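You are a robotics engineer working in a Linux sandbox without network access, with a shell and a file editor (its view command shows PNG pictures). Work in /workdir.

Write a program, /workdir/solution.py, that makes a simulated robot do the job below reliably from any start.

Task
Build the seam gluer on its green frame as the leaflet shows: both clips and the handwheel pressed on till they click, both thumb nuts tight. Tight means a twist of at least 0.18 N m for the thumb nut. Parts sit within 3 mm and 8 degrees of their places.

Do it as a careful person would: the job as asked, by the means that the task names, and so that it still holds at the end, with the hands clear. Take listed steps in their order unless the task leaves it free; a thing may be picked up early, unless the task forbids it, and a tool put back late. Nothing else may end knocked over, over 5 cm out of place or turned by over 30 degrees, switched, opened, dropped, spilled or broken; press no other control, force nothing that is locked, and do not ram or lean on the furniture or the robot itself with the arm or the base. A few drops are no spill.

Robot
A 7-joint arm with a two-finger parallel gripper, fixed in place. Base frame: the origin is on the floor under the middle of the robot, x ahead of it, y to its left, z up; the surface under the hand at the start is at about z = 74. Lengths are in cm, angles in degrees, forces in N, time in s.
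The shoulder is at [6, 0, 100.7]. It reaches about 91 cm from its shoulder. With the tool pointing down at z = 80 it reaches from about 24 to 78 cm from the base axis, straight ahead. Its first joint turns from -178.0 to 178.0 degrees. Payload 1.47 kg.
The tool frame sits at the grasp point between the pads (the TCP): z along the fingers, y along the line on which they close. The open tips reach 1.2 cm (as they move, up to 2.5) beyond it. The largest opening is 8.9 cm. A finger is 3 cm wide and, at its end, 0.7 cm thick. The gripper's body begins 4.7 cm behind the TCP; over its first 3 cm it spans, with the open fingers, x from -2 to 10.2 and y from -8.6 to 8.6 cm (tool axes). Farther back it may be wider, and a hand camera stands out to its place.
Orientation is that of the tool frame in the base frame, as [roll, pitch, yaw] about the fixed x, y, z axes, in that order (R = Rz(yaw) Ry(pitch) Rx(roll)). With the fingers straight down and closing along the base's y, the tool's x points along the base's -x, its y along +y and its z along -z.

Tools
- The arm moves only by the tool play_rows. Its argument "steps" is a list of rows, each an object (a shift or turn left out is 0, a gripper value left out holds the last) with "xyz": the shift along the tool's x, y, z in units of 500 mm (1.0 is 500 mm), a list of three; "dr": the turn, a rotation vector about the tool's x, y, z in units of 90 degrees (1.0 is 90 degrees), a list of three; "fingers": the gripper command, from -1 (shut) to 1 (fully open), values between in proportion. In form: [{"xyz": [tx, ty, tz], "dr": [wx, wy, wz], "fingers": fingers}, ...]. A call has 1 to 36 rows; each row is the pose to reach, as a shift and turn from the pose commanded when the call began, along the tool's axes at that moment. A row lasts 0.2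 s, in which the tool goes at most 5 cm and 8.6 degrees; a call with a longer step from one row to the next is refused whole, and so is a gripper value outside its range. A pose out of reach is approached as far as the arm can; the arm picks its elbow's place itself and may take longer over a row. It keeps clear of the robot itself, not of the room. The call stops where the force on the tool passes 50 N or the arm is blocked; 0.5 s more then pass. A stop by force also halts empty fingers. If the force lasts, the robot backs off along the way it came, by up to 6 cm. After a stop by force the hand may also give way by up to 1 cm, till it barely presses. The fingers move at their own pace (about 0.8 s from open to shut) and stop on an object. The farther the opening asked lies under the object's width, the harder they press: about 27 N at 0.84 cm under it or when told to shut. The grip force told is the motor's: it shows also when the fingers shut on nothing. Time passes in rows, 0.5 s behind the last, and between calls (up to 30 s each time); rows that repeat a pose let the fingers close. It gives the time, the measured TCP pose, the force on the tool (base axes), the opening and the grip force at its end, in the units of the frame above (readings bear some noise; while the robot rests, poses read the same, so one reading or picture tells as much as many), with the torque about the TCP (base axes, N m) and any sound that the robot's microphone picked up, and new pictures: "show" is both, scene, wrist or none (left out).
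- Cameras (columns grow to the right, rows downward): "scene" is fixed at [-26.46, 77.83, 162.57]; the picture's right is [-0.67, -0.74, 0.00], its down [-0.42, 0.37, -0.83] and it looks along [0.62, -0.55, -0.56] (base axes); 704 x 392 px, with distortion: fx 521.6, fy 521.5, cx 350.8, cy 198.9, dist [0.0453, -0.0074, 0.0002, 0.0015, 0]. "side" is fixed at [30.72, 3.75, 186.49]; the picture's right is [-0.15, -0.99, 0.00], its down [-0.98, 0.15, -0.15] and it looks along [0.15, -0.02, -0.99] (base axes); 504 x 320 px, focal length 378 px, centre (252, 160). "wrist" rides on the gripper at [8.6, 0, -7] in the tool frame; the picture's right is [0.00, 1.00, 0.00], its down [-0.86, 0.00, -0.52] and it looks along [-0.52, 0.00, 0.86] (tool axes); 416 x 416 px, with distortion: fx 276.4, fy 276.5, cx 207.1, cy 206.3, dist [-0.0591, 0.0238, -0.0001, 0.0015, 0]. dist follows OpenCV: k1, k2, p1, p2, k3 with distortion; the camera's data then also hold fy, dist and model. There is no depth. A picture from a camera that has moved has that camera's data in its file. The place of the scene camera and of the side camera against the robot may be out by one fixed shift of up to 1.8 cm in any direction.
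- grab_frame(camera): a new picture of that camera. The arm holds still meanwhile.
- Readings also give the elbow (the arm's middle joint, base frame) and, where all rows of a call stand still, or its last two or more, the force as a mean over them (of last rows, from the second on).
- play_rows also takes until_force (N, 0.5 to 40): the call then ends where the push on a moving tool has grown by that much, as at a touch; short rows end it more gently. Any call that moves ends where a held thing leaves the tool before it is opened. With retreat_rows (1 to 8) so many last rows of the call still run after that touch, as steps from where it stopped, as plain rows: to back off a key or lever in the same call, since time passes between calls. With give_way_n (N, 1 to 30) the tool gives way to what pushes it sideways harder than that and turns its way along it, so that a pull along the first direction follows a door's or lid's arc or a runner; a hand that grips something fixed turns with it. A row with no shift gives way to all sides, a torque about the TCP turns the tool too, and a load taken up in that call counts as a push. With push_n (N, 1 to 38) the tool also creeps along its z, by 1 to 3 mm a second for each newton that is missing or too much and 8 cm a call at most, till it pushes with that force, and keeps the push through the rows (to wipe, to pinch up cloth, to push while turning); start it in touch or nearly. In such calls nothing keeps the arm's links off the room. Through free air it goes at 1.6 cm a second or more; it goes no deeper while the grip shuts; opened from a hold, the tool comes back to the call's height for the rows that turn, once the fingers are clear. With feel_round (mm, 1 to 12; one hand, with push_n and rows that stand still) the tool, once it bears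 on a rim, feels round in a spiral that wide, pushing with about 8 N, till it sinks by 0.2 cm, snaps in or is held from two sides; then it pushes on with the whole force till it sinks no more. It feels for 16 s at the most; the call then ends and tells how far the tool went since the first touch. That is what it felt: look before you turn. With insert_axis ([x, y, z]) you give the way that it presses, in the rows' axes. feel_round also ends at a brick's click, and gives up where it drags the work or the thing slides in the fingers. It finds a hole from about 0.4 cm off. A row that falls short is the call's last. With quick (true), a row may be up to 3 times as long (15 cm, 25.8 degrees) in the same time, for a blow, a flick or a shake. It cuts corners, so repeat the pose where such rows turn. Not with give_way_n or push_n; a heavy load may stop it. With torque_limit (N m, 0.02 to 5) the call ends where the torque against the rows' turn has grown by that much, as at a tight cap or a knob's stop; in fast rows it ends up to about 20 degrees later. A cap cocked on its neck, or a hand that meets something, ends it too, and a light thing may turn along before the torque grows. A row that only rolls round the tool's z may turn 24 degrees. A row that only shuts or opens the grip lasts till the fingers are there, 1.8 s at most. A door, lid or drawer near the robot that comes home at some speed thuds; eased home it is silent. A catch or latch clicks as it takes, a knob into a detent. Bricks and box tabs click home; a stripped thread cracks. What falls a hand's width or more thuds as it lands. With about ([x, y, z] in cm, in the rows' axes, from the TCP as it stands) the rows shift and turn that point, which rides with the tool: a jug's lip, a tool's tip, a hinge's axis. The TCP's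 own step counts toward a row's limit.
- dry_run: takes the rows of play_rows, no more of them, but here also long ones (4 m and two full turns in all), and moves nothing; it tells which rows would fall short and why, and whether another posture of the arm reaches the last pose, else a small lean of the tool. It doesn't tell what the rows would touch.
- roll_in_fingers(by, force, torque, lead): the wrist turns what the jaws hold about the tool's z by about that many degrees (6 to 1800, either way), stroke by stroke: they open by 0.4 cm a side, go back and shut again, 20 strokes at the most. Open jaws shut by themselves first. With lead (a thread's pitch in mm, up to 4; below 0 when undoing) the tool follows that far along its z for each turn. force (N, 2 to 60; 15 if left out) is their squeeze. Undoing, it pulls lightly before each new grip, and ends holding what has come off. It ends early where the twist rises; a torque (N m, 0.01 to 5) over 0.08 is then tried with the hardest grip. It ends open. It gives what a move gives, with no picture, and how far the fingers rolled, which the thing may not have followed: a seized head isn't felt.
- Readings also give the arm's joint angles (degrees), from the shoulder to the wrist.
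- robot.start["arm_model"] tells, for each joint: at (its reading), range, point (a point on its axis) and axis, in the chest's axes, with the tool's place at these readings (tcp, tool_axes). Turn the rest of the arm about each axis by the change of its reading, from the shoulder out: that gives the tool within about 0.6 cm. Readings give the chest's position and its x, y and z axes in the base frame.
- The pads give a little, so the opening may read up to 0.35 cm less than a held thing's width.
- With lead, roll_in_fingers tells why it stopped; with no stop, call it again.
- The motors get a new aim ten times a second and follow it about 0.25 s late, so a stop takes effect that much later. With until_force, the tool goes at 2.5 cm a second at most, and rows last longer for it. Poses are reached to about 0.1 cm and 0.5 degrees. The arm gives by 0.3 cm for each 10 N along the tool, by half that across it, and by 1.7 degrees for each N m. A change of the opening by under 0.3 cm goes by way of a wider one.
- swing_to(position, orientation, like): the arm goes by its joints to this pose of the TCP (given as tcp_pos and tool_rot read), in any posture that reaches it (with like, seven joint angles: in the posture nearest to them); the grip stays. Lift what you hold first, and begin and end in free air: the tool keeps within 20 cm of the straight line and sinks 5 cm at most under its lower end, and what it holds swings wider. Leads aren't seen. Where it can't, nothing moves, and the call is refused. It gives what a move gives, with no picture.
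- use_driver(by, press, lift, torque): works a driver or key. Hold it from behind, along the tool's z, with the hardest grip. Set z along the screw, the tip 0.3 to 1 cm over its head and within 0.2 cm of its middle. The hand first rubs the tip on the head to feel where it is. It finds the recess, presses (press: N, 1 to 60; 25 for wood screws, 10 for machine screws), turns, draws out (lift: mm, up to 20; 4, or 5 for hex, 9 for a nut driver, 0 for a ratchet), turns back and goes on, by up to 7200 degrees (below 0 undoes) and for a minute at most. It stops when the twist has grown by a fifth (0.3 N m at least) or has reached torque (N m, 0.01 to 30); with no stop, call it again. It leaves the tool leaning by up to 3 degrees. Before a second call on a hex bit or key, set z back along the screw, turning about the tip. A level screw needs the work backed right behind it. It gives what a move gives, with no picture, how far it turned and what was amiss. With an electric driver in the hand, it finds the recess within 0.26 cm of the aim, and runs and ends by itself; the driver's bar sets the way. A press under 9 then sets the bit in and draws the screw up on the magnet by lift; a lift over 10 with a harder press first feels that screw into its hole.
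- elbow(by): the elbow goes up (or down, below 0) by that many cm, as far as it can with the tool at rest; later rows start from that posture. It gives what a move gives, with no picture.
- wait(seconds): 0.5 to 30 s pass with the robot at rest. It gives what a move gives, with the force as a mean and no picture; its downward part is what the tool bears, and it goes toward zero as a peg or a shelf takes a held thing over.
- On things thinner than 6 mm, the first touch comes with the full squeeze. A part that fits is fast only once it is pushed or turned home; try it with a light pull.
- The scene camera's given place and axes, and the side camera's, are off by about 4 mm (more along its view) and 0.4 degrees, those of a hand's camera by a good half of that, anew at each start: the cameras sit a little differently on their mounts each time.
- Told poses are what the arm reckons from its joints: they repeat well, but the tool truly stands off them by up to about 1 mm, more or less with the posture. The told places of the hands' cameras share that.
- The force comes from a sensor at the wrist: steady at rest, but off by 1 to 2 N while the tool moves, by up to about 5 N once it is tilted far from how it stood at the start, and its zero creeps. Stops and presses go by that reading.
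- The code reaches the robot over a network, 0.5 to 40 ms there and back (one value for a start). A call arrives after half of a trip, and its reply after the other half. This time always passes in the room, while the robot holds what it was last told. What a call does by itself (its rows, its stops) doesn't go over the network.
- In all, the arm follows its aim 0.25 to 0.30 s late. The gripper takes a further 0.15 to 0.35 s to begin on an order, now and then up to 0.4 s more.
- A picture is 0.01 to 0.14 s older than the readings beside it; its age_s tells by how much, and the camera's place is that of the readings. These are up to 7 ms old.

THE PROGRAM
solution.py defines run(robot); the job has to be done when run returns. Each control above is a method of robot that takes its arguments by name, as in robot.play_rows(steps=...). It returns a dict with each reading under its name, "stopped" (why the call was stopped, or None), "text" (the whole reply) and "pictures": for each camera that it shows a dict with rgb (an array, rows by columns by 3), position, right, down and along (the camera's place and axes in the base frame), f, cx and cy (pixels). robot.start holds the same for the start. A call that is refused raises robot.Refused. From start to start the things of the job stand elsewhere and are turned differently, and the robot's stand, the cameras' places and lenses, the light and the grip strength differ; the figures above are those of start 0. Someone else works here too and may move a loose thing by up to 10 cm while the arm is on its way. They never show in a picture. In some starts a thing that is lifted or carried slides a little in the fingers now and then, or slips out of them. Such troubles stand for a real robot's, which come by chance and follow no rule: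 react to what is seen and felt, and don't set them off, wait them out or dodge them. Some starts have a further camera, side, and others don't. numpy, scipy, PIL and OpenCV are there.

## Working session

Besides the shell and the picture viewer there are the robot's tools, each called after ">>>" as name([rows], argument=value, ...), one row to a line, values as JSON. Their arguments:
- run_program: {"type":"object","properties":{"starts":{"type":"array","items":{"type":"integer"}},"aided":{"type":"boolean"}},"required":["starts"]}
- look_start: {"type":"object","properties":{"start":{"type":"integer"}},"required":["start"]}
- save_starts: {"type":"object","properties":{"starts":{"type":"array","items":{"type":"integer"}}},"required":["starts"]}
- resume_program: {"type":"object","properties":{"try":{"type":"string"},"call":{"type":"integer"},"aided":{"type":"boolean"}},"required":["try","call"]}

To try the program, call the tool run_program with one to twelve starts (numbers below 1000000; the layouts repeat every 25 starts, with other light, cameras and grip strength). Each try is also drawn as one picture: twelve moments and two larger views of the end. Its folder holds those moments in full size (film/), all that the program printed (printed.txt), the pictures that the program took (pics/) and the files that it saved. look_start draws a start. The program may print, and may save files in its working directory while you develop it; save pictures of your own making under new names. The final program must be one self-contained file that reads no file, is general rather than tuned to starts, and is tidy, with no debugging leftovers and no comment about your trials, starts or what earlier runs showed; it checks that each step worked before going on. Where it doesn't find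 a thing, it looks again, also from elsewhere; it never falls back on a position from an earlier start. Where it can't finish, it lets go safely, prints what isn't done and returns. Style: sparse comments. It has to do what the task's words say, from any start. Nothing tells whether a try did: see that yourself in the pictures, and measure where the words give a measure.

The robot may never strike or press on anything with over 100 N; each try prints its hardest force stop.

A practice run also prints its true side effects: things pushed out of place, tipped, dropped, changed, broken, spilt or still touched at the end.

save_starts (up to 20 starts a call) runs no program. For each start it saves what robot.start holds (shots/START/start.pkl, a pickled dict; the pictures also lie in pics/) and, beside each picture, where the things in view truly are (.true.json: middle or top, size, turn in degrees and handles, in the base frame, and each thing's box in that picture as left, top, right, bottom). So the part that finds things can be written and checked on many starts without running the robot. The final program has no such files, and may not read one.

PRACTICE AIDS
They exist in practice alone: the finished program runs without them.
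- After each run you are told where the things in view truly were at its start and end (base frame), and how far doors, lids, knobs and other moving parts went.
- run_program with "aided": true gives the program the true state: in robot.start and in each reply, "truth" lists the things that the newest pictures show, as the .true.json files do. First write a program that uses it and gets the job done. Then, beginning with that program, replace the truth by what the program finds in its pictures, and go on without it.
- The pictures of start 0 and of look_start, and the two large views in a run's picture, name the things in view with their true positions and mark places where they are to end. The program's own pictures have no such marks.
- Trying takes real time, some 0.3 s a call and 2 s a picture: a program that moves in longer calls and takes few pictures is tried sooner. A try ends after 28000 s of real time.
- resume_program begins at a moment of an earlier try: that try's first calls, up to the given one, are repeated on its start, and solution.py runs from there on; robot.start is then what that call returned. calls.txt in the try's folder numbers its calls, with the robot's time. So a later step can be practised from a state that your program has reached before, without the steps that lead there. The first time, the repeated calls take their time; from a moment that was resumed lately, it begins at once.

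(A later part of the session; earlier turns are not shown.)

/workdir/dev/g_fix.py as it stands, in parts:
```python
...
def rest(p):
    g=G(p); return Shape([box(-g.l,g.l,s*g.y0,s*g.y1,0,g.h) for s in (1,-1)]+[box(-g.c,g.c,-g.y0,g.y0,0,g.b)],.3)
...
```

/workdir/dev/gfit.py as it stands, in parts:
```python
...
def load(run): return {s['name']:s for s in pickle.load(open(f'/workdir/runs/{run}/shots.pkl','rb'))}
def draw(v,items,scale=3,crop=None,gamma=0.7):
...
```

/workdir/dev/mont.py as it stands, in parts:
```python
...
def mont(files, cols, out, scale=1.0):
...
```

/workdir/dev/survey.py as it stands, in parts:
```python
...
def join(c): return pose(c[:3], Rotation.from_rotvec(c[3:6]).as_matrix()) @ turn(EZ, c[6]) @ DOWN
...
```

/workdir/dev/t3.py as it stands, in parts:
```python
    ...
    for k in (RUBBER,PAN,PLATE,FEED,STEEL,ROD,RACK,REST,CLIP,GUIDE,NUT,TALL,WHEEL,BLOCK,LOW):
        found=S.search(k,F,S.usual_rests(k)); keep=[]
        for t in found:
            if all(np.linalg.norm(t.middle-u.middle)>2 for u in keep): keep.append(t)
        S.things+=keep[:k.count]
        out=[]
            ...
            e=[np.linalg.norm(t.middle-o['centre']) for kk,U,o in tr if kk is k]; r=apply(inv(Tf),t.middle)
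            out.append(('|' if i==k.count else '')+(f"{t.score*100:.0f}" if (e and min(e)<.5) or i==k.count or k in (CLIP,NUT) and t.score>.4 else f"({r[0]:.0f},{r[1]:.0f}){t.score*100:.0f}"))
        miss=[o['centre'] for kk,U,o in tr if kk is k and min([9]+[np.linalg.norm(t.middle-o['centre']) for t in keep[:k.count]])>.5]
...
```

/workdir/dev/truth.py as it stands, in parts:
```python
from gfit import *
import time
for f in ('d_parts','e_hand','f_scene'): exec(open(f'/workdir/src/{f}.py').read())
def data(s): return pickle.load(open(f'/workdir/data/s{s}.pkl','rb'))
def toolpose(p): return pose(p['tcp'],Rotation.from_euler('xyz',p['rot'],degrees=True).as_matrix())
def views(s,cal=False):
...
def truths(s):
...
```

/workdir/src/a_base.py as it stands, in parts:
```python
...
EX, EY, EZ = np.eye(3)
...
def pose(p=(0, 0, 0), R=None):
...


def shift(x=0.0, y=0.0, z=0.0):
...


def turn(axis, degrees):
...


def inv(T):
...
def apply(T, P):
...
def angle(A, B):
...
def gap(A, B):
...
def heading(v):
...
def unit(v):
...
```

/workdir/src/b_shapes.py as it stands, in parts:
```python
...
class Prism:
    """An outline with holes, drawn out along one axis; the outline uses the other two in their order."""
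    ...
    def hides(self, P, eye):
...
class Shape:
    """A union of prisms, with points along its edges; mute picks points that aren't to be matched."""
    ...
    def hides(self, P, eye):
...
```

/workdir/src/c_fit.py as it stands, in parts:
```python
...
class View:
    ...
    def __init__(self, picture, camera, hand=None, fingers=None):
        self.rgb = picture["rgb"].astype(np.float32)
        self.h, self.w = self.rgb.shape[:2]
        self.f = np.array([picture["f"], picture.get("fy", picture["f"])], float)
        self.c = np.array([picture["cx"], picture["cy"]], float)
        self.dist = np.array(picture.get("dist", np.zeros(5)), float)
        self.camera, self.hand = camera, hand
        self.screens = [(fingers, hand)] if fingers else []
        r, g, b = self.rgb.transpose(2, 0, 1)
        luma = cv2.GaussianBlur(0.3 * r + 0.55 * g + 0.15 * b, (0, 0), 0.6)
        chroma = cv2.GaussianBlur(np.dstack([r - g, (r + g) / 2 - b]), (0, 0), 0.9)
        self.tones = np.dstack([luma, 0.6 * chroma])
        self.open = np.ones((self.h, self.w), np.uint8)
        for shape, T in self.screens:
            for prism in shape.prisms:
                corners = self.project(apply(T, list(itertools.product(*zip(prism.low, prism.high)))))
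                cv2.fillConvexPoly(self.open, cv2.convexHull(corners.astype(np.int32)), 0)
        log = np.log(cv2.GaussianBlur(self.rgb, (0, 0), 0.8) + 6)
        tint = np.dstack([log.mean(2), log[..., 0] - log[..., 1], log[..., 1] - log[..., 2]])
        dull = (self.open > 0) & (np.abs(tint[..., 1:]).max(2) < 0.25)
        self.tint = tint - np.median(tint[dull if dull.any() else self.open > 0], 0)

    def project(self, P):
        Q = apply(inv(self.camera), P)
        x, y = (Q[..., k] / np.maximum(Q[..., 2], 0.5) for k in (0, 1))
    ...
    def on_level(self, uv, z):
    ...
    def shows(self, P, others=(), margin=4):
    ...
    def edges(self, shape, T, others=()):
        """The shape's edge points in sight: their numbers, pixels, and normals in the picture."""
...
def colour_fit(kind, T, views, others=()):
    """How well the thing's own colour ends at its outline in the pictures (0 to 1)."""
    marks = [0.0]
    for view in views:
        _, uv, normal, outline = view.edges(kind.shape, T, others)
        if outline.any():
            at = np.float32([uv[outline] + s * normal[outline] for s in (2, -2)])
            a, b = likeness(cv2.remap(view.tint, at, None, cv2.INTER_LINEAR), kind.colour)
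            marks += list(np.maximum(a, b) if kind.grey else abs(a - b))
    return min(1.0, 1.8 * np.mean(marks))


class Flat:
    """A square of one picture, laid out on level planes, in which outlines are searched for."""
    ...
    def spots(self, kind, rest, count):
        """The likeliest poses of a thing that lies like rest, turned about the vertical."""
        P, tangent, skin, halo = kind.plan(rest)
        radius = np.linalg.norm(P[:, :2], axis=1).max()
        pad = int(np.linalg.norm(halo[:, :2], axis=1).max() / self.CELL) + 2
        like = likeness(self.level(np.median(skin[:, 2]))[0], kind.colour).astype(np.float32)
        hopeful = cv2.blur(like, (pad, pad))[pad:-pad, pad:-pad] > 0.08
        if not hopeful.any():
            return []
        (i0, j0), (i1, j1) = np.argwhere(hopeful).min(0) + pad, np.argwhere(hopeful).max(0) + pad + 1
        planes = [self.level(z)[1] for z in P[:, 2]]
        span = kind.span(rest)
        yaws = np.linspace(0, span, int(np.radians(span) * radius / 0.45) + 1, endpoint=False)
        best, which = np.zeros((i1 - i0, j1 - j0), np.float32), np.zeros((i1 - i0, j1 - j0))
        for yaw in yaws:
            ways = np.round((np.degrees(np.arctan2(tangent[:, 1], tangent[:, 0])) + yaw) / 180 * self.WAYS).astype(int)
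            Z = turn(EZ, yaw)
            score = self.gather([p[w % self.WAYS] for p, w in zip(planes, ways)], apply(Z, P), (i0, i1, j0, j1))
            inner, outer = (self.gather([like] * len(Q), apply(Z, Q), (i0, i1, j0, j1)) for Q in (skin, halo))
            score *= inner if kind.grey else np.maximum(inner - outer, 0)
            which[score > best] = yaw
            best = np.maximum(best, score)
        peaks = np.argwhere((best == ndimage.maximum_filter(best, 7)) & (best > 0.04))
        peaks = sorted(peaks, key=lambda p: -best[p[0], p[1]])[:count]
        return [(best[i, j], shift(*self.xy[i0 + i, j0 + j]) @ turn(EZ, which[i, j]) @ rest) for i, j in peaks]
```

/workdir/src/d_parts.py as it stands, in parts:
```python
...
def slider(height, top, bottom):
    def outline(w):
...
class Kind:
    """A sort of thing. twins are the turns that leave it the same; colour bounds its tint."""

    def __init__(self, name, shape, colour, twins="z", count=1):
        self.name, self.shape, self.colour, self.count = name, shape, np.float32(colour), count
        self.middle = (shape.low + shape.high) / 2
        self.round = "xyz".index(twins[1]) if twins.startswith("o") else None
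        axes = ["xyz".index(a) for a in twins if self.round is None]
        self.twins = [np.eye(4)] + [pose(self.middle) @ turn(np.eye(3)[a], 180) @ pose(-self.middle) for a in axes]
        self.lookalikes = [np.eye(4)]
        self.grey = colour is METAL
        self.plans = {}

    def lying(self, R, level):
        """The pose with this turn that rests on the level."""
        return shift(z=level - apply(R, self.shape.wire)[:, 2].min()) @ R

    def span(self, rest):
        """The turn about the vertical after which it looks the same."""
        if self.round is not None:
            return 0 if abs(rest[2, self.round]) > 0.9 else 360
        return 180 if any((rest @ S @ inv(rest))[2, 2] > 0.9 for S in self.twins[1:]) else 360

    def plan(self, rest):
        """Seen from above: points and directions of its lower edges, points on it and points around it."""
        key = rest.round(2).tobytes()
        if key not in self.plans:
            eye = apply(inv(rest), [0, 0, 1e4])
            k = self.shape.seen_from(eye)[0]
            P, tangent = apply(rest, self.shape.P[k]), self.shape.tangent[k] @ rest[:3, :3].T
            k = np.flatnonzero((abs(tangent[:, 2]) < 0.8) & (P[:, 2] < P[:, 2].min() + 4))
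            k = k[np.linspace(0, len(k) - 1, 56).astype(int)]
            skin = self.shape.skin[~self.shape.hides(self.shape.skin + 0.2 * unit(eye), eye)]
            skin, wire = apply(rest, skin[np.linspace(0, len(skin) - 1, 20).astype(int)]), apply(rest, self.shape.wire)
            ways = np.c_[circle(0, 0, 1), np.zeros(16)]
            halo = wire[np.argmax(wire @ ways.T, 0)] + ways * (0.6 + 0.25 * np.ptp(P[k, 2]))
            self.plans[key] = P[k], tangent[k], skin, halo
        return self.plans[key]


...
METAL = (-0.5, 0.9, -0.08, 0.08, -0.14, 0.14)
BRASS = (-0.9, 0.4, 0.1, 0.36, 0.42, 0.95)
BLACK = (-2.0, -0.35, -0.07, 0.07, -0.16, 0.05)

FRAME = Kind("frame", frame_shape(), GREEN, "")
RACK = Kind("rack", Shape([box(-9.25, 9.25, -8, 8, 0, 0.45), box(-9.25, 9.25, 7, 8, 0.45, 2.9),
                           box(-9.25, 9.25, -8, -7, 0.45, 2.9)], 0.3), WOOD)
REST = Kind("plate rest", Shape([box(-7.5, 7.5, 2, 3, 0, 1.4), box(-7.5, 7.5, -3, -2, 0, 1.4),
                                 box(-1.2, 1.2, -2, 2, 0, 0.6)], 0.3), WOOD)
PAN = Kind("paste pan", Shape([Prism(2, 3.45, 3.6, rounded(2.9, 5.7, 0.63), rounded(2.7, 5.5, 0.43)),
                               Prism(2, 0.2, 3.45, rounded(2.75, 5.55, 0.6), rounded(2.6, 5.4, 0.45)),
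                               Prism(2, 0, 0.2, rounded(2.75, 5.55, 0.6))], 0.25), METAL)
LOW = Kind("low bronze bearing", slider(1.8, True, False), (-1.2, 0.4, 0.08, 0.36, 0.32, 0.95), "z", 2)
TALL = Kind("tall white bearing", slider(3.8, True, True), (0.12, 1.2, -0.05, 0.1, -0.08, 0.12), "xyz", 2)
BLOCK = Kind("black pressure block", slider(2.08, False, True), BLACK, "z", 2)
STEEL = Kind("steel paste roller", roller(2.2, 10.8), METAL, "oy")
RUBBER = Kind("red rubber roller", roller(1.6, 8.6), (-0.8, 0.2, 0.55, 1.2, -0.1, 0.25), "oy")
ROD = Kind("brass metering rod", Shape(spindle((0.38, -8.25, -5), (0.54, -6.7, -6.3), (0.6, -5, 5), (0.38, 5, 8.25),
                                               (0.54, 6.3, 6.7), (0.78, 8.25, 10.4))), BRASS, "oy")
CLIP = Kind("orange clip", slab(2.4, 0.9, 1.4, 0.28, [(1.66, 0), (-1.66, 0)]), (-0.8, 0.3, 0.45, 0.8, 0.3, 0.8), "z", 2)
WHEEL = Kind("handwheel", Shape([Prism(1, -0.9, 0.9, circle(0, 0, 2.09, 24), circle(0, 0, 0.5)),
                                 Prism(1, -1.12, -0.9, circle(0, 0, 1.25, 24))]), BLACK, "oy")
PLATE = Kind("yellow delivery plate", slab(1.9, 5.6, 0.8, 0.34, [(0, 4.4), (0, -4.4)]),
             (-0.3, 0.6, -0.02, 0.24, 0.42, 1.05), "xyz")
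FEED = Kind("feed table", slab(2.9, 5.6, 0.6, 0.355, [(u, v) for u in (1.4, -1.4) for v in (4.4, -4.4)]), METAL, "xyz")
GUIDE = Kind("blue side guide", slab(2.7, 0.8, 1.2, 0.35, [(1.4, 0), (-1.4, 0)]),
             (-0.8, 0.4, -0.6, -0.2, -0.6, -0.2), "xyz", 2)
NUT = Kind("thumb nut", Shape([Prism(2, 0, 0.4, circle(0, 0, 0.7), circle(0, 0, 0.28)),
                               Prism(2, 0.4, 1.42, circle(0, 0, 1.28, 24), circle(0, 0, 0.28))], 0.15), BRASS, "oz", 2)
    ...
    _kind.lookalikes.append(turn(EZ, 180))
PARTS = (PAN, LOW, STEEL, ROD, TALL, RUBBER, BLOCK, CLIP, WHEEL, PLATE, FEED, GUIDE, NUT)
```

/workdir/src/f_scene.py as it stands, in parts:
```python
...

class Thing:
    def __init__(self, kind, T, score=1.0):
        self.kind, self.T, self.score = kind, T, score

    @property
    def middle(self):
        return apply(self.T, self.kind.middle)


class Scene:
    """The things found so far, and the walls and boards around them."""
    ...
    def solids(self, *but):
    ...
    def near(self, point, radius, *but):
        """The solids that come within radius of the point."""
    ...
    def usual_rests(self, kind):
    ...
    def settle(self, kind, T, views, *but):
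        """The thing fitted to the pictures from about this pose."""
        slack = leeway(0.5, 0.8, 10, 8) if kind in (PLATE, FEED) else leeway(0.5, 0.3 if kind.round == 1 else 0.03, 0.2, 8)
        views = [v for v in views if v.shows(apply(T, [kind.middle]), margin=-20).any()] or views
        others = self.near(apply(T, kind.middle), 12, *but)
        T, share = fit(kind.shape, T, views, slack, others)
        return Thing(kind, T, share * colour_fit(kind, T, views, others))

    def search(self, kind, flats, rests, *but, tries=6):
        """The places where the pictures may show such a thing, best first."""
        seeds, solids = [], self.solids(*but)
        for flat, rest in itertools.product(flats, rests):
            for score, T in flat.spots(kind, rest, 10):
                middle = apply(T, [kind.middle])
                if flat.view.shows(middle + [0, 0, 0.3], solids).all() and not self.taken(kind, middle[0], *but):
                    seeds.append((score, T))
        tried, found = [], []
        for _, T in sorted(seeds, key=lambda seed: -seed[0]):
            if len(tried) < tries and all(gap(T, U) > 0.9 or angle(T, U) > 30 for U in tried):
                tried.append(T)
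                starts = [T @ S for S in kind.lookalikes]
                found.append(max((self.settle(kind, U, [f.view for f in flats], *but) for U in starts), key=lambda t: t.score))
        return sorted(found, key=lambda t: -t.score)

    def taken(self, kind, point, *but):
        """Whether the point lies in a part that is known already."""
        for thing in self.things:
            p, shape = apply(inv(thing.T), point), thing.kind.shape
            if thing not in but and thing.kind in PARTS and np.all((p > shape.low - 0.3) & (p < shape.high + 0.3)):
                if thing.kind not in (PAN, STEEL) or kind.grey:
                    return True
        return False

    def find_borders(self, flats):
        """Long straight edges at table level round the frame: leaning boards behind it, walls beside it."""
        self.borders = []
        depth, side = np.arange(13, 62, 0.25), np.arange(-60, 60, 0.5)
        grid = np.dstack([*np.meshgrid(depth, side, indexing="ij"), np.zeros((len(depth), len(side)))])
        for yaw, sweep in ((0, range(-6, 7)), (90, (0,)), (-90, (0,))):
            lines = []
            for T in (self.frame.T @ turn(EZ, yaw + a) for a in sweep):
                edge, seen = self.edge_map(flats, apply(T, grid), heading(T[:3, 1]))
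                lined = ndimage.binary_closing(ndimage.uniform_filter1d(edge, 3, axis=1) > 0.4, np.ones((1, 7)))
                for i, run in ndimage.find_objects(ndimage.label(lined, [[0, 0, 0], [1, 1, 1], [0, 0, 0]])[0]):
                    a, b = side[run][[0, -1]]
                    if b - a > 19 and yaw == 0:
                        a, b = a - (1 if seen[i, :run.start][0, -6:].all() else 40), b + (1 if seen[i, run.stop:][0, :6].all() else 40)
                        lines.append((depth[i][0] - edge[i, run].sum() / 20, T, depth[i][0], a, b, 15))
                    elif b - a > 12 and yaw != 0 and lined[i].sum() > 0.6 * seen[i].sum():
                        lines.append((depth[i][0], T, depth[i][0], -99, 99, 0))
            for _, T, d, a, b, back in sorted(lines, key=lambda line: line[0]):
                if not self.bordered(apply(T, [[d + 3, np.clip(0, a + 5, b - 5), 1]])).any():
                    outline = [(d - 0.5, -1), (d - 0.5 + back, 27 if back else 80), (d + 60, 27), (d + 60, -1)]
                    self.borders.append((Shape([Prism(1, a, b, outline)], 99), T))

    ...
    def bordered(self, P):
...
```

View /workdir/out/m.png

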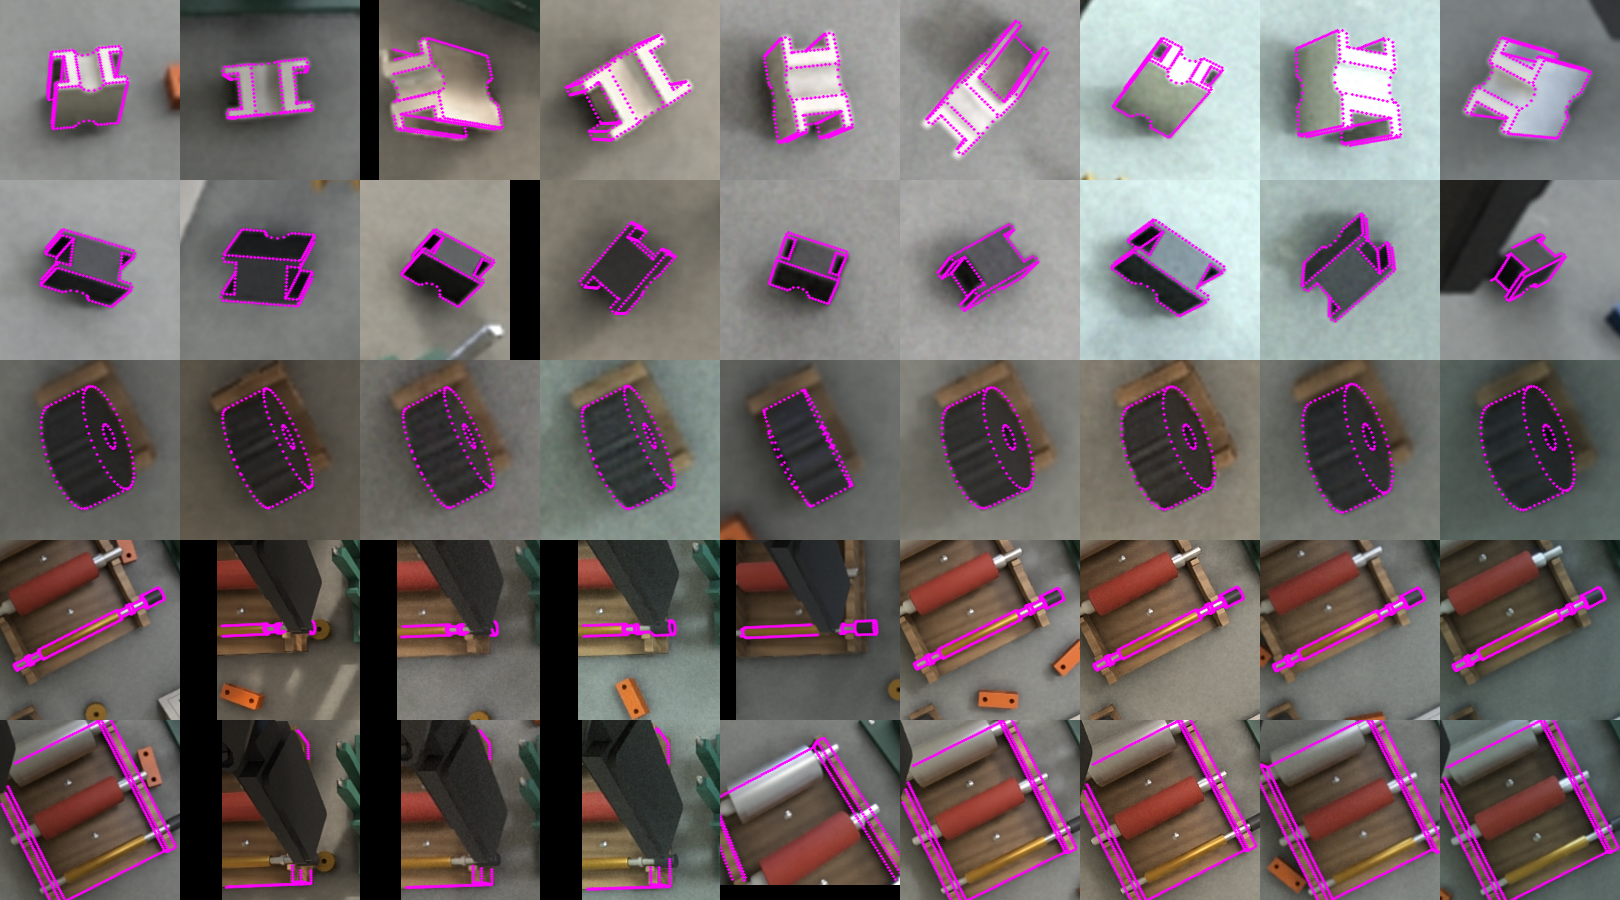

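```bash
cd /workdir/dev; export OMP_NUM_THREADS=1
cat > t9.py <<'E'
from truth import *
NAME={v:n for n,v in list(globals().items()) if isinstance(v,Kind) and n.isupper()}
for s in map(int,sys.argv[1:]):
    V=views(s,True); Tf=pickle.load(open(f'../data/c{s}.pkl','rb'))[0]; F=[Flat(v,v.on_level([[207,170]],74)[0],42) for v in V[:8]]
    S=Scene(Tf[2,3]); S.frame=Thing(FRAME,Tf); S.things=[S.frame]; S.find_borders(F)
    items=[(k,T) for k,T,o in truths(s)]+[(WHEEL,Tf@shift(14.3,-34.5,2.44)),(RACK,Tf@shift(0,-23.5,0))]; line=[]
    for k in (TALL,BLOCK,WHEEL,ROD,RACK,STEEL):
        seeds=sorted([(sc,T) for f in F for r in S.usual_rests(k) for sc,T in f.spots(k,r,10) if f.view.shows(apply(T,[k.middle])+[0,0,.3],S.solids()).all()],key=lambda x:-x[0])
        out=[]
        for kk,T in items:
            if kk is not k: continue
            if k in (STEEL,ROD,RUBBER): T=T@shift(*k.middle)@shift(y={STEEL:1.1,ROD:-1.07,RUBBER:0}[k])
            m=apply(T,k.middle); near=[(i,sc,np.linalg.norm((apply(U,k.middle)-m)[:2]),(heading(U[:3,0])-heading(T[:3,0])+90)%180-90) for i,(sc,U) in enumerate(seeds) if np.linalg.norm(apply(U,k.middle)-m)<2.5]
            out.append(f"{S.settle(k,T,V[:8]).score*100:.0f}"+''.join(f"[{i} {sc:.2f} {d:.1f} {a:.0f}]" for i,sc,d,a in near[:2]))
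        line.append(NAME[k][:3]+' '+' '.join(out))
    print(s,'; '.join(line),flush=True)
E
python t9.py 0 1 2 3 > o1 2>&1 & python t9.py 4 6 7 8 > o2 2>&1; wait; cat o1 o2
```

```text
0 TAL 29[13 0.18 0.4 -1][37 0.13 0.1 -1] 60[1 0.25 0.1 3]; BLO 55[1 0.36 0.3 1][2 0.36 0.4 1] 25; WHE 58[8 0.32 0.1 0]; ROD 43[0 0.21 0.2 0][4 0.14 0.3 -2]; RAC 41[0 0.25 1.4 -83][1 0.25 0.5 -87]; STE 58[7 0.29 0.6 -2][19 0.26 1.9 -2]
1 TAL 66[6 0.18 0.6 76][13 0.17 0.5 -7] 45[24 0.15 0.4 -2][42 0.12 0.2 -2]; BLO 50[1 0.42 0.1 5][3 0.37 2.2 -9] 28[11 0.29 0.2 5][14 0.28 1.9 5]; WHE 36; ROD 52[0 0.20 1.2 0][3 0.19 0.4 -5]; RAC 32[0 0.25 0.3 87][1 0.22 1.3 -0]; STE 63[1 0.39 0.1 0][2 0.34 0.1 0]
2 TAL 50[51 0.10 0.1 1] 47[3 0.23 0.5 -1]; BLO 43[3 0.36 0.5 -11][9 0.33 0.2 3] 43[5 0.35 1.7 -1][8 0.34 1.5 13]; WHE 54[11 0.32 0.3 -0]; ROD 40[0 0.20 0.4 0][3 0.18 2.1 0]; RAC 30[0 0.29 1.0 -87][20 0.08 0.3 -2]; STE 52[0 0.37 0.1 -2][1 0.36 0.1 0]
3 TAL 57[3 0.20 0.2 7] 79[24 0.16 0.1 4][46 0.11 1.4 73]; BLO 52[4 0.34 0.1 -4][5 0.33 1.8 -4] 51[6 0.33 0.1 -3][49 0.20 1.9 11]; WHE 63[2 0.35 0.1 0]; ROD 45[0 0.21 0.4 2][4 0.15 0.5 -5]; RAC 34[0 0.29 0.9 -87][1 0.24 1.5 4]; STE 66[0 0.39 0.1 -2][2 0.36 0.4 2]
4 TAL 75[6 0.20 0.1 -5][20 0.17 0.4 -5] 54[31 0.15 0.2 7][40 0.14 0.3 7]; BLO 41[6 0.31 0.2 5][12 0.27 2.1 -9] 9[45 0.18 0.1 -5]; WHE 43; ROD 41[2 0.16 1.2 0][3 0.16 0.1 0]; RAC 21[1 0.25 0.8 89][2 0.24 1.0 89]; STE 56[0 0.51 0.1 0][1 0.48 0.2 0]
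6 TAL 41[17 0.16 0.1 -3][24 0.14 0.4 11] 71; BLO 60[1 0.43 0.3 6][2 0.41 2.2 6] 54[7 0.34 0.1 2][14 0.28 0.8 2]; WHE 70[8 0.32 0.2 0]; ROD 46[0 0.20 0.3 0][5 0.14 0.4 -2]; RAC 63[0 0.24 1.9 0][1 0.24 1.0 87]; STE 66[2 0.29 0.7 -5][28 0.23 2.0 -5]
7 TAL 50 63[17 0.15 0.5 1]; BLO 43[2 0.32 0.3 -3][3 0.31 0.5 -3] 27[7 0.25 0.6 -2]; WHE 56[2 0.30 0.4 -0]; ROD 33[1 0.20 1.2 0][2 0.20 0.3 -2]; RAC 37[0 0.27 0.8 87][1 0.24 0.9 -89]; STE 57[1 0.40 0.2 0][2 0.32 0.7 -1]
8 TAL 61[1 0.31 0.3 1][35 0.15 0.2 1] 57[0 0.32 0.2 5][7 0.20 0.2 5]; BLO 19[45 0.20 0.1 -6] 15[9 0.32 2.1 -5]; WHE 49[16 0.29 0.2 0]; ROD 29[0 0.20 0.4 0][3 0.18 2.1 0]; RAC 52[0 0.25 2.0 0][1 0.24 0.4 -87]; STE 57[4 0.31 0.3 -5][15 0.26 2.2 1]
```

```bash
cd /workdir/dev; export OMP_NUM_THREADS=1
cat > t10.py <<'E'
from truth import *
s=3; V=views(s,True); Tf=pickle.load(open(f'../data/c{s}.pkl','rb'))[0]; F=[Flat(v,v.on_level([[207,170]],74)[0],42) for v in V[:8]]
S=Scene(Tf[2,3]); S.frame=Thing(FRAME,Tf); S.things=[S.frame]; S.find_borders(F)
k=ROD; print([(o['centre'],o['yaw'],T[:3,3]) for kk,T,o in truths(s) if kk is k])
seeds=sorted([(sc,T) for f in F for r in S.usual_rests(k) for sc,T in f.spots(k,r,10)],key=lambda x:-x[0])
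for sc,T in seeds[:5]:
    for L in k.lookalikes:
        t0=time.time(); t=S.settle(k,T@L,V[:8]); print(round(sc,2),T[:3,3],round(heading((T@L)[:3,0])),'->',t.T[:3,3],round(heading(t.T[:3,0]),1),round(t.score,2),round(colour_fit(k,t.T,V[:8]),2),f'{time.time()-t0:.2f}')
E
python t10.py
```

```text
[([63.4, -24.1, 77.4], 0.0, array([ 63.4  , -25.175,  77.4  ]))]
0.21 [ 63.468 -22.607  77.358] -178 -> [ 63.448 -22.64   77.793] -177.4 0.2 0.5 0.04
0.21 [ 63.468 -22.607  77.358] 2 -> [ 63.349 -22.6    77.515] 1.5 0.18 0.41 0.06
0.2 [ 63.718 -28.607  77.358] 2 -> [ 63.573 -28.414  77.247] 3.0 0.22 0.53 0.04
0.2 [ 63.718 -28.607  77.358] -178 -> [ 63.569 -28.406  77.32 ] -177.1 0.22 0.51 0.03
0.19 [ 63.468 -21.607  77.358] 0 -> [ 63.429 -21.326  77.07 ] 0.1 0.15 0.35 0.05
0.19 [ 63.468 -21.607  77.358] 180 -> [ 63.405 -21.934  76.734] 179.8 0.17 0.44 0.06
0.18 [ 63.468 -30.607  77.358] 0 -> [ 63.372 -30.808  77.323] -0.4 0.17 0.51 0.03
0.18 [ 63.468 -30.607  77.358] 180 -> [ 63.367 -30.844  77.185] 179.9 0.09 0.28 0.03
0.15 [ 63.468 -25.607  77.358] -5 -> [ 63.316 -25.232  77.463] -3.3 0.26 0.52 0.04
0.15 [ 63.468 -25.607  77.358] 175 -> [ 63.266 -25.212  77.45 ] 176.9 0.26 0.52 0.04
```

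```bash
cd /workdir; python - <<'E'
s=open('src/c_fit.py').read()
s=s.replace("""        self.tint = tint - np.median(tint[dull if dull.any() else self.open > 0], 0)
""","""        self.tint = tint - np.median(tint[dull if dull.any() else self.open > 0], 0)
        shade = ndimage.median_filter((self.tint[..., 0] * dull)[4::8, 4::8], 13)
        self.tint[..., 0] -= cv2.resize(np.clip(shade, -0.4, 0.25), (self.w, self.h))
""")
s=s.replace("""        _, uv, normal, outline = view.edges(kind.shape, T, others)
        if outline.any():""","""        k, uv, normal, outline = view.edges(kind.shape, T, others)
        outline &= kind.painted(kind.shape.P[k])
        if outline.any():""")
open('src/c_fit.py','w').write(s)
s=open('src/d_parts.py').read()
s=s.replace("""        self.grey = colour is METAL
""","""        self.grey = colour in (METAL, WHITE)
""")
s=s.replace("""    def lying(self, R, level):""","""    def painted(self, P):
        \"\"\"Which of these points have its colour: of a roller only the barrel.\"\"\"
        return abs(P[:, 1]) < (5.1 if self.round == 1 else np.inf)

    def lying(self, R, level):""")
s=s.replace("""            skin = self.shape.skin[~self.shape.hides(self.shape.skin + 0.2 * unit(eye), eye)]
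            skin, wire = apply(rest, skin[np.linspace(0, len(skin) - 1, 20).astype(int)]), apply(rest, self.shape.wire)
""","""            skin, wire = (Q[self.painted(Q)] for Q in (self.shape.skin, self.shape.wire))
            skin = skin[~self.shape.hides(skin + 0.2 * unit(eye), eye)]
            skin, wire = apply(rest, skin[np.linspace(0, len(skin) - 1, 23).astype(int)]), apply(rest, wire)
""")
s=s.replace("""BLACK = (-2.0, -0.35, -0.07, 0.07, -0.16, 0.05)""","""BLACK = (-2.0, -0.35, -0.07, 0.08, -0.16, 0.06)
WHITE = (0.1, 1.2, -0.05, 0.1, -0.08, 0.12)""")
s=s.replace("slider(3.8, True, True), (0.12, 1.2, -0.05, 0.1, -0.08, 0.12),","slider(3.8, True, True), WHITE,")
open('src/d_parts.py','w').write(s)
s=open('src/f_scene.py').read()
a=s.index("    def search("); b=s.index("    def taken(")
s=s[:a]+'''    def search(self, kind, flats, rests, *but, tries=24):
        """The places where the pictures may show such a thing, best first."""
        seeds = []
        for flat in flats:
            spots = [spot for rest in rests for spot in flat.spots(kind, rest, 30)]
            middles = np.reshape([apply(T, kind.middle) for _, T in spots], (-1, 3))
            free = flat.view.shows(middles + [0, 0, 0.3], self.solids(*but)) & ~self.taken(kind, middles, *but)
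            seeds += itertools.compress(spots, free)
        tried, found = [], []
        for _, T in sorted(seeds, key=lambda seed: -seed[0]):
            if len(tried) < tries and all(gap(T, U) > 0.7 or angle(T, kind.nearest_twin(U, T)) > 20 for U in tried):
                tried.append(T)
                found += [self.settle(kind, T @ S, [f.view for f in flats], *but) for S in kind.lookalikes]
        return sorted(found, key=lambda t: -t.score)

'''+s[b:]
a=s.index("    def taken("); b=s.index("    def find_borders(")
s=s[:a]+'''    def taken(self, kind, P, *but):
        """Which points lie off the table or in a part that is known already."""
        out = apply(inv(self.frame.T), P)[:, 0] < -TABLE_FRONT if self.frame else np.zeros(len(P), bool)
        for thing in self.things:
            Q, shape = apply(inv(thing.T), P), thing.kind.shape
            if thing not in but and thing.kind in PARTS and (thing.kind not in (PAN, STEEL) or kind.grey):
                out |= np.all((Q > shape.low - 0.3) & (Q < shape.high + 0.3), 1)
        return out

'''+s[b:]
s=s.replace("class Thing:","TABLE_FRONT = 35\n\n\nclass Thing:")
open('src/f_scene.py','w').write(s)
s=open('src/d_parts.py').read()
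s=s.replace("""    def span(self, rest):""","""    def nearest_twin(self, T, like):
        \"\"\"Of the poses that look the same as T, the one turned least from like.\"\"\"
        twins = [T @ S for S in self.twins]
        if self.round is not None:
            a, b = (self.round + 1) % 3, (self.round + 2) % 3
            turns = [U[:3, :3].T @ like[:3, :3] for U in twins]
            twins = [U @ turn(np.eye(3)[self.round], heading((R[a, a] + R[b, b], R[b, a] - R[a, b]))) for U, R in zip(twins, turns)]
        return min(twins, key=lambda U: angle(U, like))

    def span(self, rest):""")
s=s.replace("""        self.round = "xyz".index(twins[1]) if twins.startswith("o") else None
        axes = ["xyz".index(a) for a in twins if self.round is None]
        self.twins = [np.eye(4)] + [pose(self.middle) @ turn(np.eye(3)[a], 180) @ pose(-self.middle) for a in axes]
""","""        self.round = next(("XYZ".index(a) for a in twins if a.isupper()), None)
        axes = [np.eye(3)["xyz".index(a)] for a in twins if a.islower()]
        self.twins = [np.eye(4)] + [pose(self.middle) @ turn(axis, 180) @ pose(-self.middle) for axis in axes]
""")
s=s.replace('''"""A sort of thing. twins are the turns that leave it the same; colour bounds its tint."""''','''"""A sort of thing. colour bounds its tint; twins names its axes of half turns, a capital that of any turn."""''')
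s=s.replace('0.25, 1.2, -0.1, 0.25), "oy")','X').replace('(-0.8, 0.2, 0.55, 1.2, -0.1, 0.25), "oy")','(-0.8, 0.2, 0.55, 1.2, -0.1, 0.25), "Yz")').replace('"oy"','"Y"').replace('"oz"','"Z"')
s=s.replace("""            return 0 if abs(rest[2, self.round]) > 0.9 else 360
""","""            return 0 if abs(rest[2, self.round]) > 0.9 else 360 / len(self.twins)
""")
open('src/d_parts.py','w').write(s)
E
cd dev; export OMP_NUM_THREADS=1
python - <<'E'
s=open('t3.py').read()
s=s.replace("S.find_borders(F)\n","S.find_borders(F); S.borders.append((Shape([Prism(1,43,90,[(20.5,-1),(35,27),(80,27),(80,-1)])],99),Tf))\n")
s=s.replace("found=S.search(k,F,S.usual_rests(k)); keep=[]","keep=[]\n        if k is RACK: red=S.things[1].T; found=[S.settle(k,shift(*red[:2,3],S.table)@turn(EZ,heading(red[:3,0])),V)]\n        else: found=S.search(k,F,S.usual_rests(k))")
s=s.replace("S.things+=keep[:k.count]","S.things+=[t for t in keep[:k.count] if t.score>.25]")
s=s.replace("k in (CLIP,NUT) and t.score>.4","k in (CLIP,NUT) and t.score>.6 or k in (WHEEL,RACK,REST) and np.hypot(*(r[:2]-{WHEEL:(14.3,-34.6),RACK:(0,-23.5),REST:(1,43)}[k]))<.8")
open('t3.py','w').write(s)
E
python t3.py 0 1 2 3 4 5 > o1 2>&1 & python t3.py 6 7 8 9 10 11 > o2 2>&1; wait; cat o1 o2
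```

```text
Traceback (most recent call last):
  File "/workdir/dev/t3.py", line 10, in <module>
    else: found=S.search(k,F,S.usual_rests(k))
                ~~~~~~~~^^^^^^^^^^^^^^^^^^^^^^
  File "<string>", line 49, in search
  File "<string>", line 216, in spots
  File "<string>", line 196, in gather
ValueError: operands could not be broadcast together with shapes (230,249) (230,247) 
Traceback (most recent call last):
  File "/workdir/dev/t3.py", line 10, in <module>
    else: found=S.search(k,F,S.usual_rests(k))
                ~~~~~~~~^^^^^^^^^^^^^^^^^^^^^^
  File "<string>", line 49, in search
  File "<string>", line 216, in spots
  File "<string>", line 196, in gather
ValueError: operands could not be broadcast together with shapes (230,250) (230,248) 
```

```bash
cd /workdir; sed -i 's/pad = int(np.linalg.norm(halo\[:, :2\], axis=1).max() \/ self.CELL) + 2/pad = int(max(radius, np.linalg.norm(halo[:, :2], axis=1).max()) \/ self.CELL) + 2/' src/c_fit.py; cd dev; export OMP_NUM_THREADS=1; python t3.py 0 1 2 3 4 5 > o1 2>&1 & python t3.py 6 7 8 9 10 11 > o2 2>&1; wait; cat o1 o2
```

```text
0 22s RUB 71 |12; PAN 70 |40; PLA 88 |12; FEE 82 |48; STE (20,5)53 |50 MISS[[49.4, -31.3, 77.5]]; ROD 61 |52; RAC 30; RES 81 |51; CLI 86 69; GUI 84 78 |9; NUT 83 77 |46; TAL 70 67 |38; WHE 65 |35; BLO 52 48 |13; LOW 74 72 |15
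1 22s RUB 71 |13; PAN 73 |38; PLA 83 |31; FEE 83 |39; STE 63 |53; ROD 71 |65; RAC 34; RES 69 |23; CLI 75 74; GUI 80 78 |12; NUT 78 69 |39; TAL 72 71 |44; WHE 47 |27; BLO 44 42 |17; LOW 74 (1,30)45 |15 MISS[[57.8, 28.9, 74.9]]
2 23s RUB 53 |22; PAN 77 |34; PLA 76 |13; FEE 78 |34; STE (23,-1)50 |49 MISS[[49.4, -26.3, 77.5]]; ROD 58 |52; RAC 26; RES 74 |63; CLI 85 70 |18; GUI 79 73 |13; NUT 82 75 |38; TAL 70 66 |36; WHE 57 |44; BLO 40 37 |28; LOW 71 66 |13
3 22s RUB 69 |15; PAN 78 |43; PLA 68 |27; FEE 87 |35; STE 62 |57; ROD 68 |59; RAC 41; RES 73 |20; CLI 84 82; GUI 84 81 |19; NUT 82 81 |47; TAL 77 61 |44; WHE 65 |25; BLO 52 51 |25; LOW 82 79 |29
4 24s RUB 64 |10; PAN 69 |43; PLA 85 |10; FEE 85 |28; STE (23,-1)66 |56 MISS[[49.4, -21.3, 77.5]]; ROD 65 |60; RAC 21; RES 77 |38; CLI 74 64; GUI 79 75 |10; NUT 83 77 |31; TAL 74 71 |33; WHE 47 |22; BLO 44 20 |17; LOW 63 62 |17
5 18s RUB 77 |12; PAN 72 |38; PLA 89 |12; FEE 82 |47; STE (23,6)58 |54 MISS[[49.4, -31.3, 77.5]]; ROD 68 |56; RAC 36; RES 82 |47; CLI 85 82; GUI 85 82 |12; NUT 84 79 |49; TAL 79 75 |36; WHE 68 |51; BLO 47 39 |20; LOW 75 29 |18
6 22s RUB 79 |12; PAN 75 |47; PLA 77 |25; FEE 85 |60; STE 65 |60; ROD 73 |61; RAC 46; RES 86 |35; CLI 87 87; GUI 88 88 |13; NUT 86 84 |46; TAL 83 71 |42; WHE 70 |37; BLO 57 51 |16; LOW 83 79 |18
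7 20s RUB 70 |7; PAN 73 |46; PLA 87 |11; FEE 81 |33; STE (-8,-25)48 |47 MISS[[54.4, -31.3, 77.5]]; ROD 63 |55; RAC 37; RES 77 |63; CLI 83 68; GUI 84 70 |22; NUT 70 62 |34; TAL 75 66 |28; WHE 56 |28; BLO 43 37 |20; LOW 72 68 |17
8 19s RUB 77 |11; PAN 82 |35; PLA 74 |35; FEE 79 |29; STE 58 |51; ROD 61 |55; RAC 32; RES 69 |23; CLI 83 68 |9; GUI 76 76 |9; NUT 73 72 |38; TAL 75 67 |38; WHE 58 |27; BLO 38 27 |18; LOW 64 63 |18
9 22s RUB 68 |29; PAN 74 |50; PLA 85 |21; FEE 74 |39; STE 57 |55; ROD 58 |48; RAC 40; RES 81 |21; CLI 87 81; GUI 84 78 |12; NUT 76 76 |43; TAL 79 70 |39; WHE 66 |46; BLO 46 43 |15; LOW 73 65 |16
10 24s RUB 69 |31; PAN 71 |32; PLA 74 |12; FEE 86 |37; STE 59 |50; ROD 62 |57; RAC 38; RES 77 |33; CLI 86 72 |16; GUI 82 78 |25; NUT 80 76 |35; TAL 75 73 |40; WHE (12,34)32 |27; BLO 28 (15,-35)16 |16 MISS[[68.6, 37.2, 75.0]]; LOW 79 74 |19
11 21s RUB 81 |13; PAN 77 |44; PLA 83 |23; FEE 79 |39; STE 63 |60; ROD 72 |62; RAC 50; RES 81 |39; CLI 84 76 |17; GUI 84 81 |12; NUT 83 81 |52; TAL 85 72 |49; WHE 69 |37; BLO 38 27 |19; LOW 82 81 |19
```

```bash
cd /workdir; python - <<'E'
s=open('src/d_parts.py').read()
s=s.replace("colour in (METAL, WHITE)","colour in (METAL, WHITE, BLACK)")
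s=s.replace("""PARTS = (""","""for _kind in (LOW, TALL, BLOCK):
    _kind.lookalikes.append(turn(EZ, 90))
PARTS = (""")
open('src/d_parts.py','w').write(s)
s=open('src/f_scene.py').read()
s=s.replace("""        return Thing(kind, T, share * colour_fit(kind, T, views, others))
""","""        inside = self.bordered(apply(T, kind.shape.wire[::9])).mean() > 0.1
        return Thing(kind, T, 0.0 if inside else share * colour_fit(kind, T, views, others))
""")
s=s.replace("""        out = apply(inv(self.frame.T), P)[:, 0] < -TABLE_FRONT if self.frame else np.zeros(len(P), bool)
""","""        out = self.bordered(P)
        if self.frame:
            out |= apply(inv(self.frame.T), P)[:, 0] < -TABLE_FRONT
""")
s=s.replace("""    def taken(self""","""    def lacks(self, kind):
        return kind.count - sum(t.kind is kind for t in self.things)

    def take_stock(self, flats, least):
        \"\"\"Adds the things that are lacking, as far as the pictures show them that well.\"\"\"
        for kind in (RUBBER, PAN, PLATE, FEED, CLIP, GUIDE, LOW, NUT, ROD, STEEL, REST, TALL, BLOCK, WHEEL):
            for thing in self.search(kind, flats, self.usual_rests(kind)) if self.lacks(kind) else ():
                if thing.score > least and self.lacks(kind) and not self.taken(kind, thing.middle[None])[0]:
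                    self.things.append(thing)

    def taken(self""")
s=s.replace("(thing.kind not in (PAN, STEEL) or kind.grey)","(thing.kind is not PAN or kind is PAN or kind.grey)")
open('src/f_scene.py','w').write(s)
E
cd dev; cat > t3.py <<'E'
from truth import *
NAME={v:n for n,v in list(globals().items()) if isinstance(v,Kind) and n.isupper()}
for s in map(int,sys.argv[1:]):
    t0=time.time(); V=views(s,True); F=[Flat(v,v.on_level([[207,170]],74)[0],42) for v in V[:8]]; tr=truths(s); line=[]
    Tf=pickle.load(open(f'../data/c{s}.pkl','rb'))[0]
    S=Scene(Tf[2,3]); S.frame=Thing(FRAME,Tf); S.things=[S.frame]; S.find_borders(F); S.borders.append((Shape([Prism(1,43,90,[(20.5,-1),(35,27),(80,27),(80,-1)])],99),Tf))
    S.take_stock(F,.55); S.take_stock(F,.3)
    for k in PARTS+(REST,):
        out=[]
        for t in S.things:
            if t.kind is not k: continue
            e=[(np.linalg.norm(t.middle-o['centre']),angle(k.nearest_twin(t.T,U),U)) for kk,U,o in tr if kk is k]; r=apply(inv(Tf),t.middle)
            ok=e and min(e)[0]<.4 and (min(e)[1]<6 or k in (PLATE,FEED)) or k in (CLIP,NUT) and t.score>.6 or k in (WHEEL,REST) and np.hypot(*(r[:2]-{WHEEL:(14.3,-34.6),REST:(1,43)}[k]))<.8
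            if not ok or t.score<.6: out.append(f"{t.score*100:.0f}" if ok else f"BAD({r[0]:.0f},{r[1]:.0f}){t.score*100:.0f} {np.round(min(e),1) if e else ''}")
        if out or S.lacks(k): line.append(f"{NAME[k][:3]} "+' '.join(out)+' LACK'*S.lacks(k))
    print(s,f'{time.time()-t0:.0f}s','; '.join(line),flush=True)
    pickle.dump([(NAME[t.kind],t.T) for t in S.things],open(f'../data/t{s}.pkl','wb'))
E
export OMP_NUM_THREADS=1; python t3.py 0 1 2 3 4 5 > o1 2>&1 & python t3.py 6 7 8 9 10 11 > o2 2>&1; wait; cat o1 o2
```

```text
0 23s STE BAD(-8,-25)38 [0.4 1.6]
1 23s LOW BAD(1,30)45 [0.6 0.8]; WHE 57
2 26s STE 47; ROD 58; RUB 53
3 19s 
4 30s STE 56; BLO 52; WHE 54
5 33s LOW  LACK; STE 47
6 20s 
7 22s STE BAD(-8,-25)48 [0.6 1.5]; WHE 56; FEE BAD(-6,36)81 [0.4 7.9]
8 21s STE 58; BLO BAD(1,63)33 [34.4  6.9]; WHE 58
9 21s STE 57; ROD 58
10 25s STE 59; WHE 59
11 32s BLO 48; FEE BAD(-4,43)79 [0.5 2.1]
```

```bash
cd /workdir/dev; export OMP_NUM_THREADS=1; cat > t11.py <<'E'
from truth import *
L=[]
for s,kind,which in ((1,LOW,None),(5,LOW,None),(8,BLOCK,None)):
    V=views(s,True); Tf=pickle.load(open(f'../data/c{s}.pkl','rb'))[0]; S=Scene(Tf[2,3])
    for k,T,o in truths(s):
        if k is not kind: continue
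        t=S.settle(k,T,V[:8]); print(s,o['centre'],o['yaw'],round(t.score,2),t.middle,colour_fit(k,t.T,V[:8]))
        vs=[v for v in V[:8] if v.shows(apply(T,[k.middle]),margin=-20).all()]
        L+=([draw(v,[(k.shape,t.T)],3,60,1) for v in vs]+[np.zeros((180,180,3),np.uint8)]*4)[:4]
mont(L,8,'../out/m.png')
E
python t11.py
```

```text
1 [57.8, 28.9, 74.9] 51.0 0.76 [57.983 28.762 74.909] 1.0
1 [38.7, 3.7, 74.9] -112.0 0.74 [38.696  3.624 74.898] 1.0
5 [73.3, 33.4, 74.9] 172.0 0.79 [73.491 33.409 74.849] 1.0
5 [39.3, -1.8, 74.9] -4.0 0.76 [39.397 -1.789 74.807] 1.0
8 [74.6, 17.9, 75.0] -29.0 0.64 [74.655 17.905 74.998] 1.0
8 [69.6, 23.5, 75.0] -85.0 0.55 [69.611 23.509 75.001] 1.0
```

View /workdir/out/m.png

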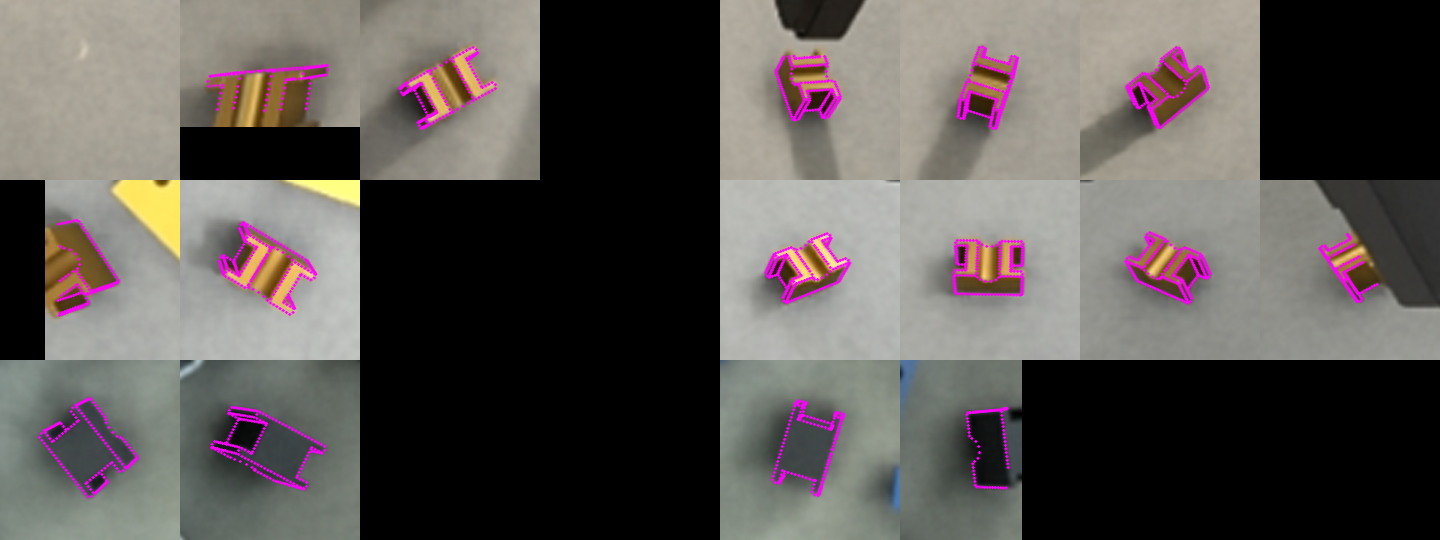

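```bash
cd /workdir; python - <<'E'
s=open('src/d_parts.py').read()
s=s.replace("(-1.2, 0.4, 0.08, 0.36, 0.32, 0.95)","(-1.2, 0.7, 0.08, 0.36, 0.28, 0.95)")
s=s.replace("BLACK = (-2.0, -0.35, -0.07, 0.08, -0.16, 0.06)","BLACK = (-2.0, -0.25, -0.1, 0.1, -0.25, 0.08)")
s=s.replace("BRASS = (-0.9, 0.4,","BRASS = (-0.9, 0.6,")
open('src/d_parts.py','w').write(s)
s=open('src/f_scene.py').read()
s=s.replace("""        return sorted(found, key=lambda t: -t.score)

    def lacks""","""        found = sorted(found, key=lambda t: -t.score)
        found += [self.settle(kind, self.righted(t), [f.view for f in flats], *but) for t in found[:5]]
        return sorted(found, key=lambda t: -t.score)

    def lacks""").replace("self.righted(t)","t.T")
open('src/f_scene.py','w').write(s)
E
cd dev; export OMP_NUM_THREADS=1; python t3.py 0 1 2 3 4 5 > o1 2>&1 & python t3.py 6 7 8 9 10 11 > o2 2>&1; wait; cat o1 o2
```

```text
0 36s STE 52
1 32s LOW 46; WHE 58
2 41s STE 52; ROD 58; RUB 53
3 31s 
4 36s STE 56; BLO 53; WHE 54
5 26s 
6 31s 
7 31s STE BAD(-8,-25)48 [0.5 1.3]; WHE 56
8 32s STE 58; BLO BAD(20,13)39 [12.3 37.7]; WHE 58
9 31s 
10 34s STE 60
11 30s BLO 59; FEE BAD(-4,43)79 [0.5 2.1]
```

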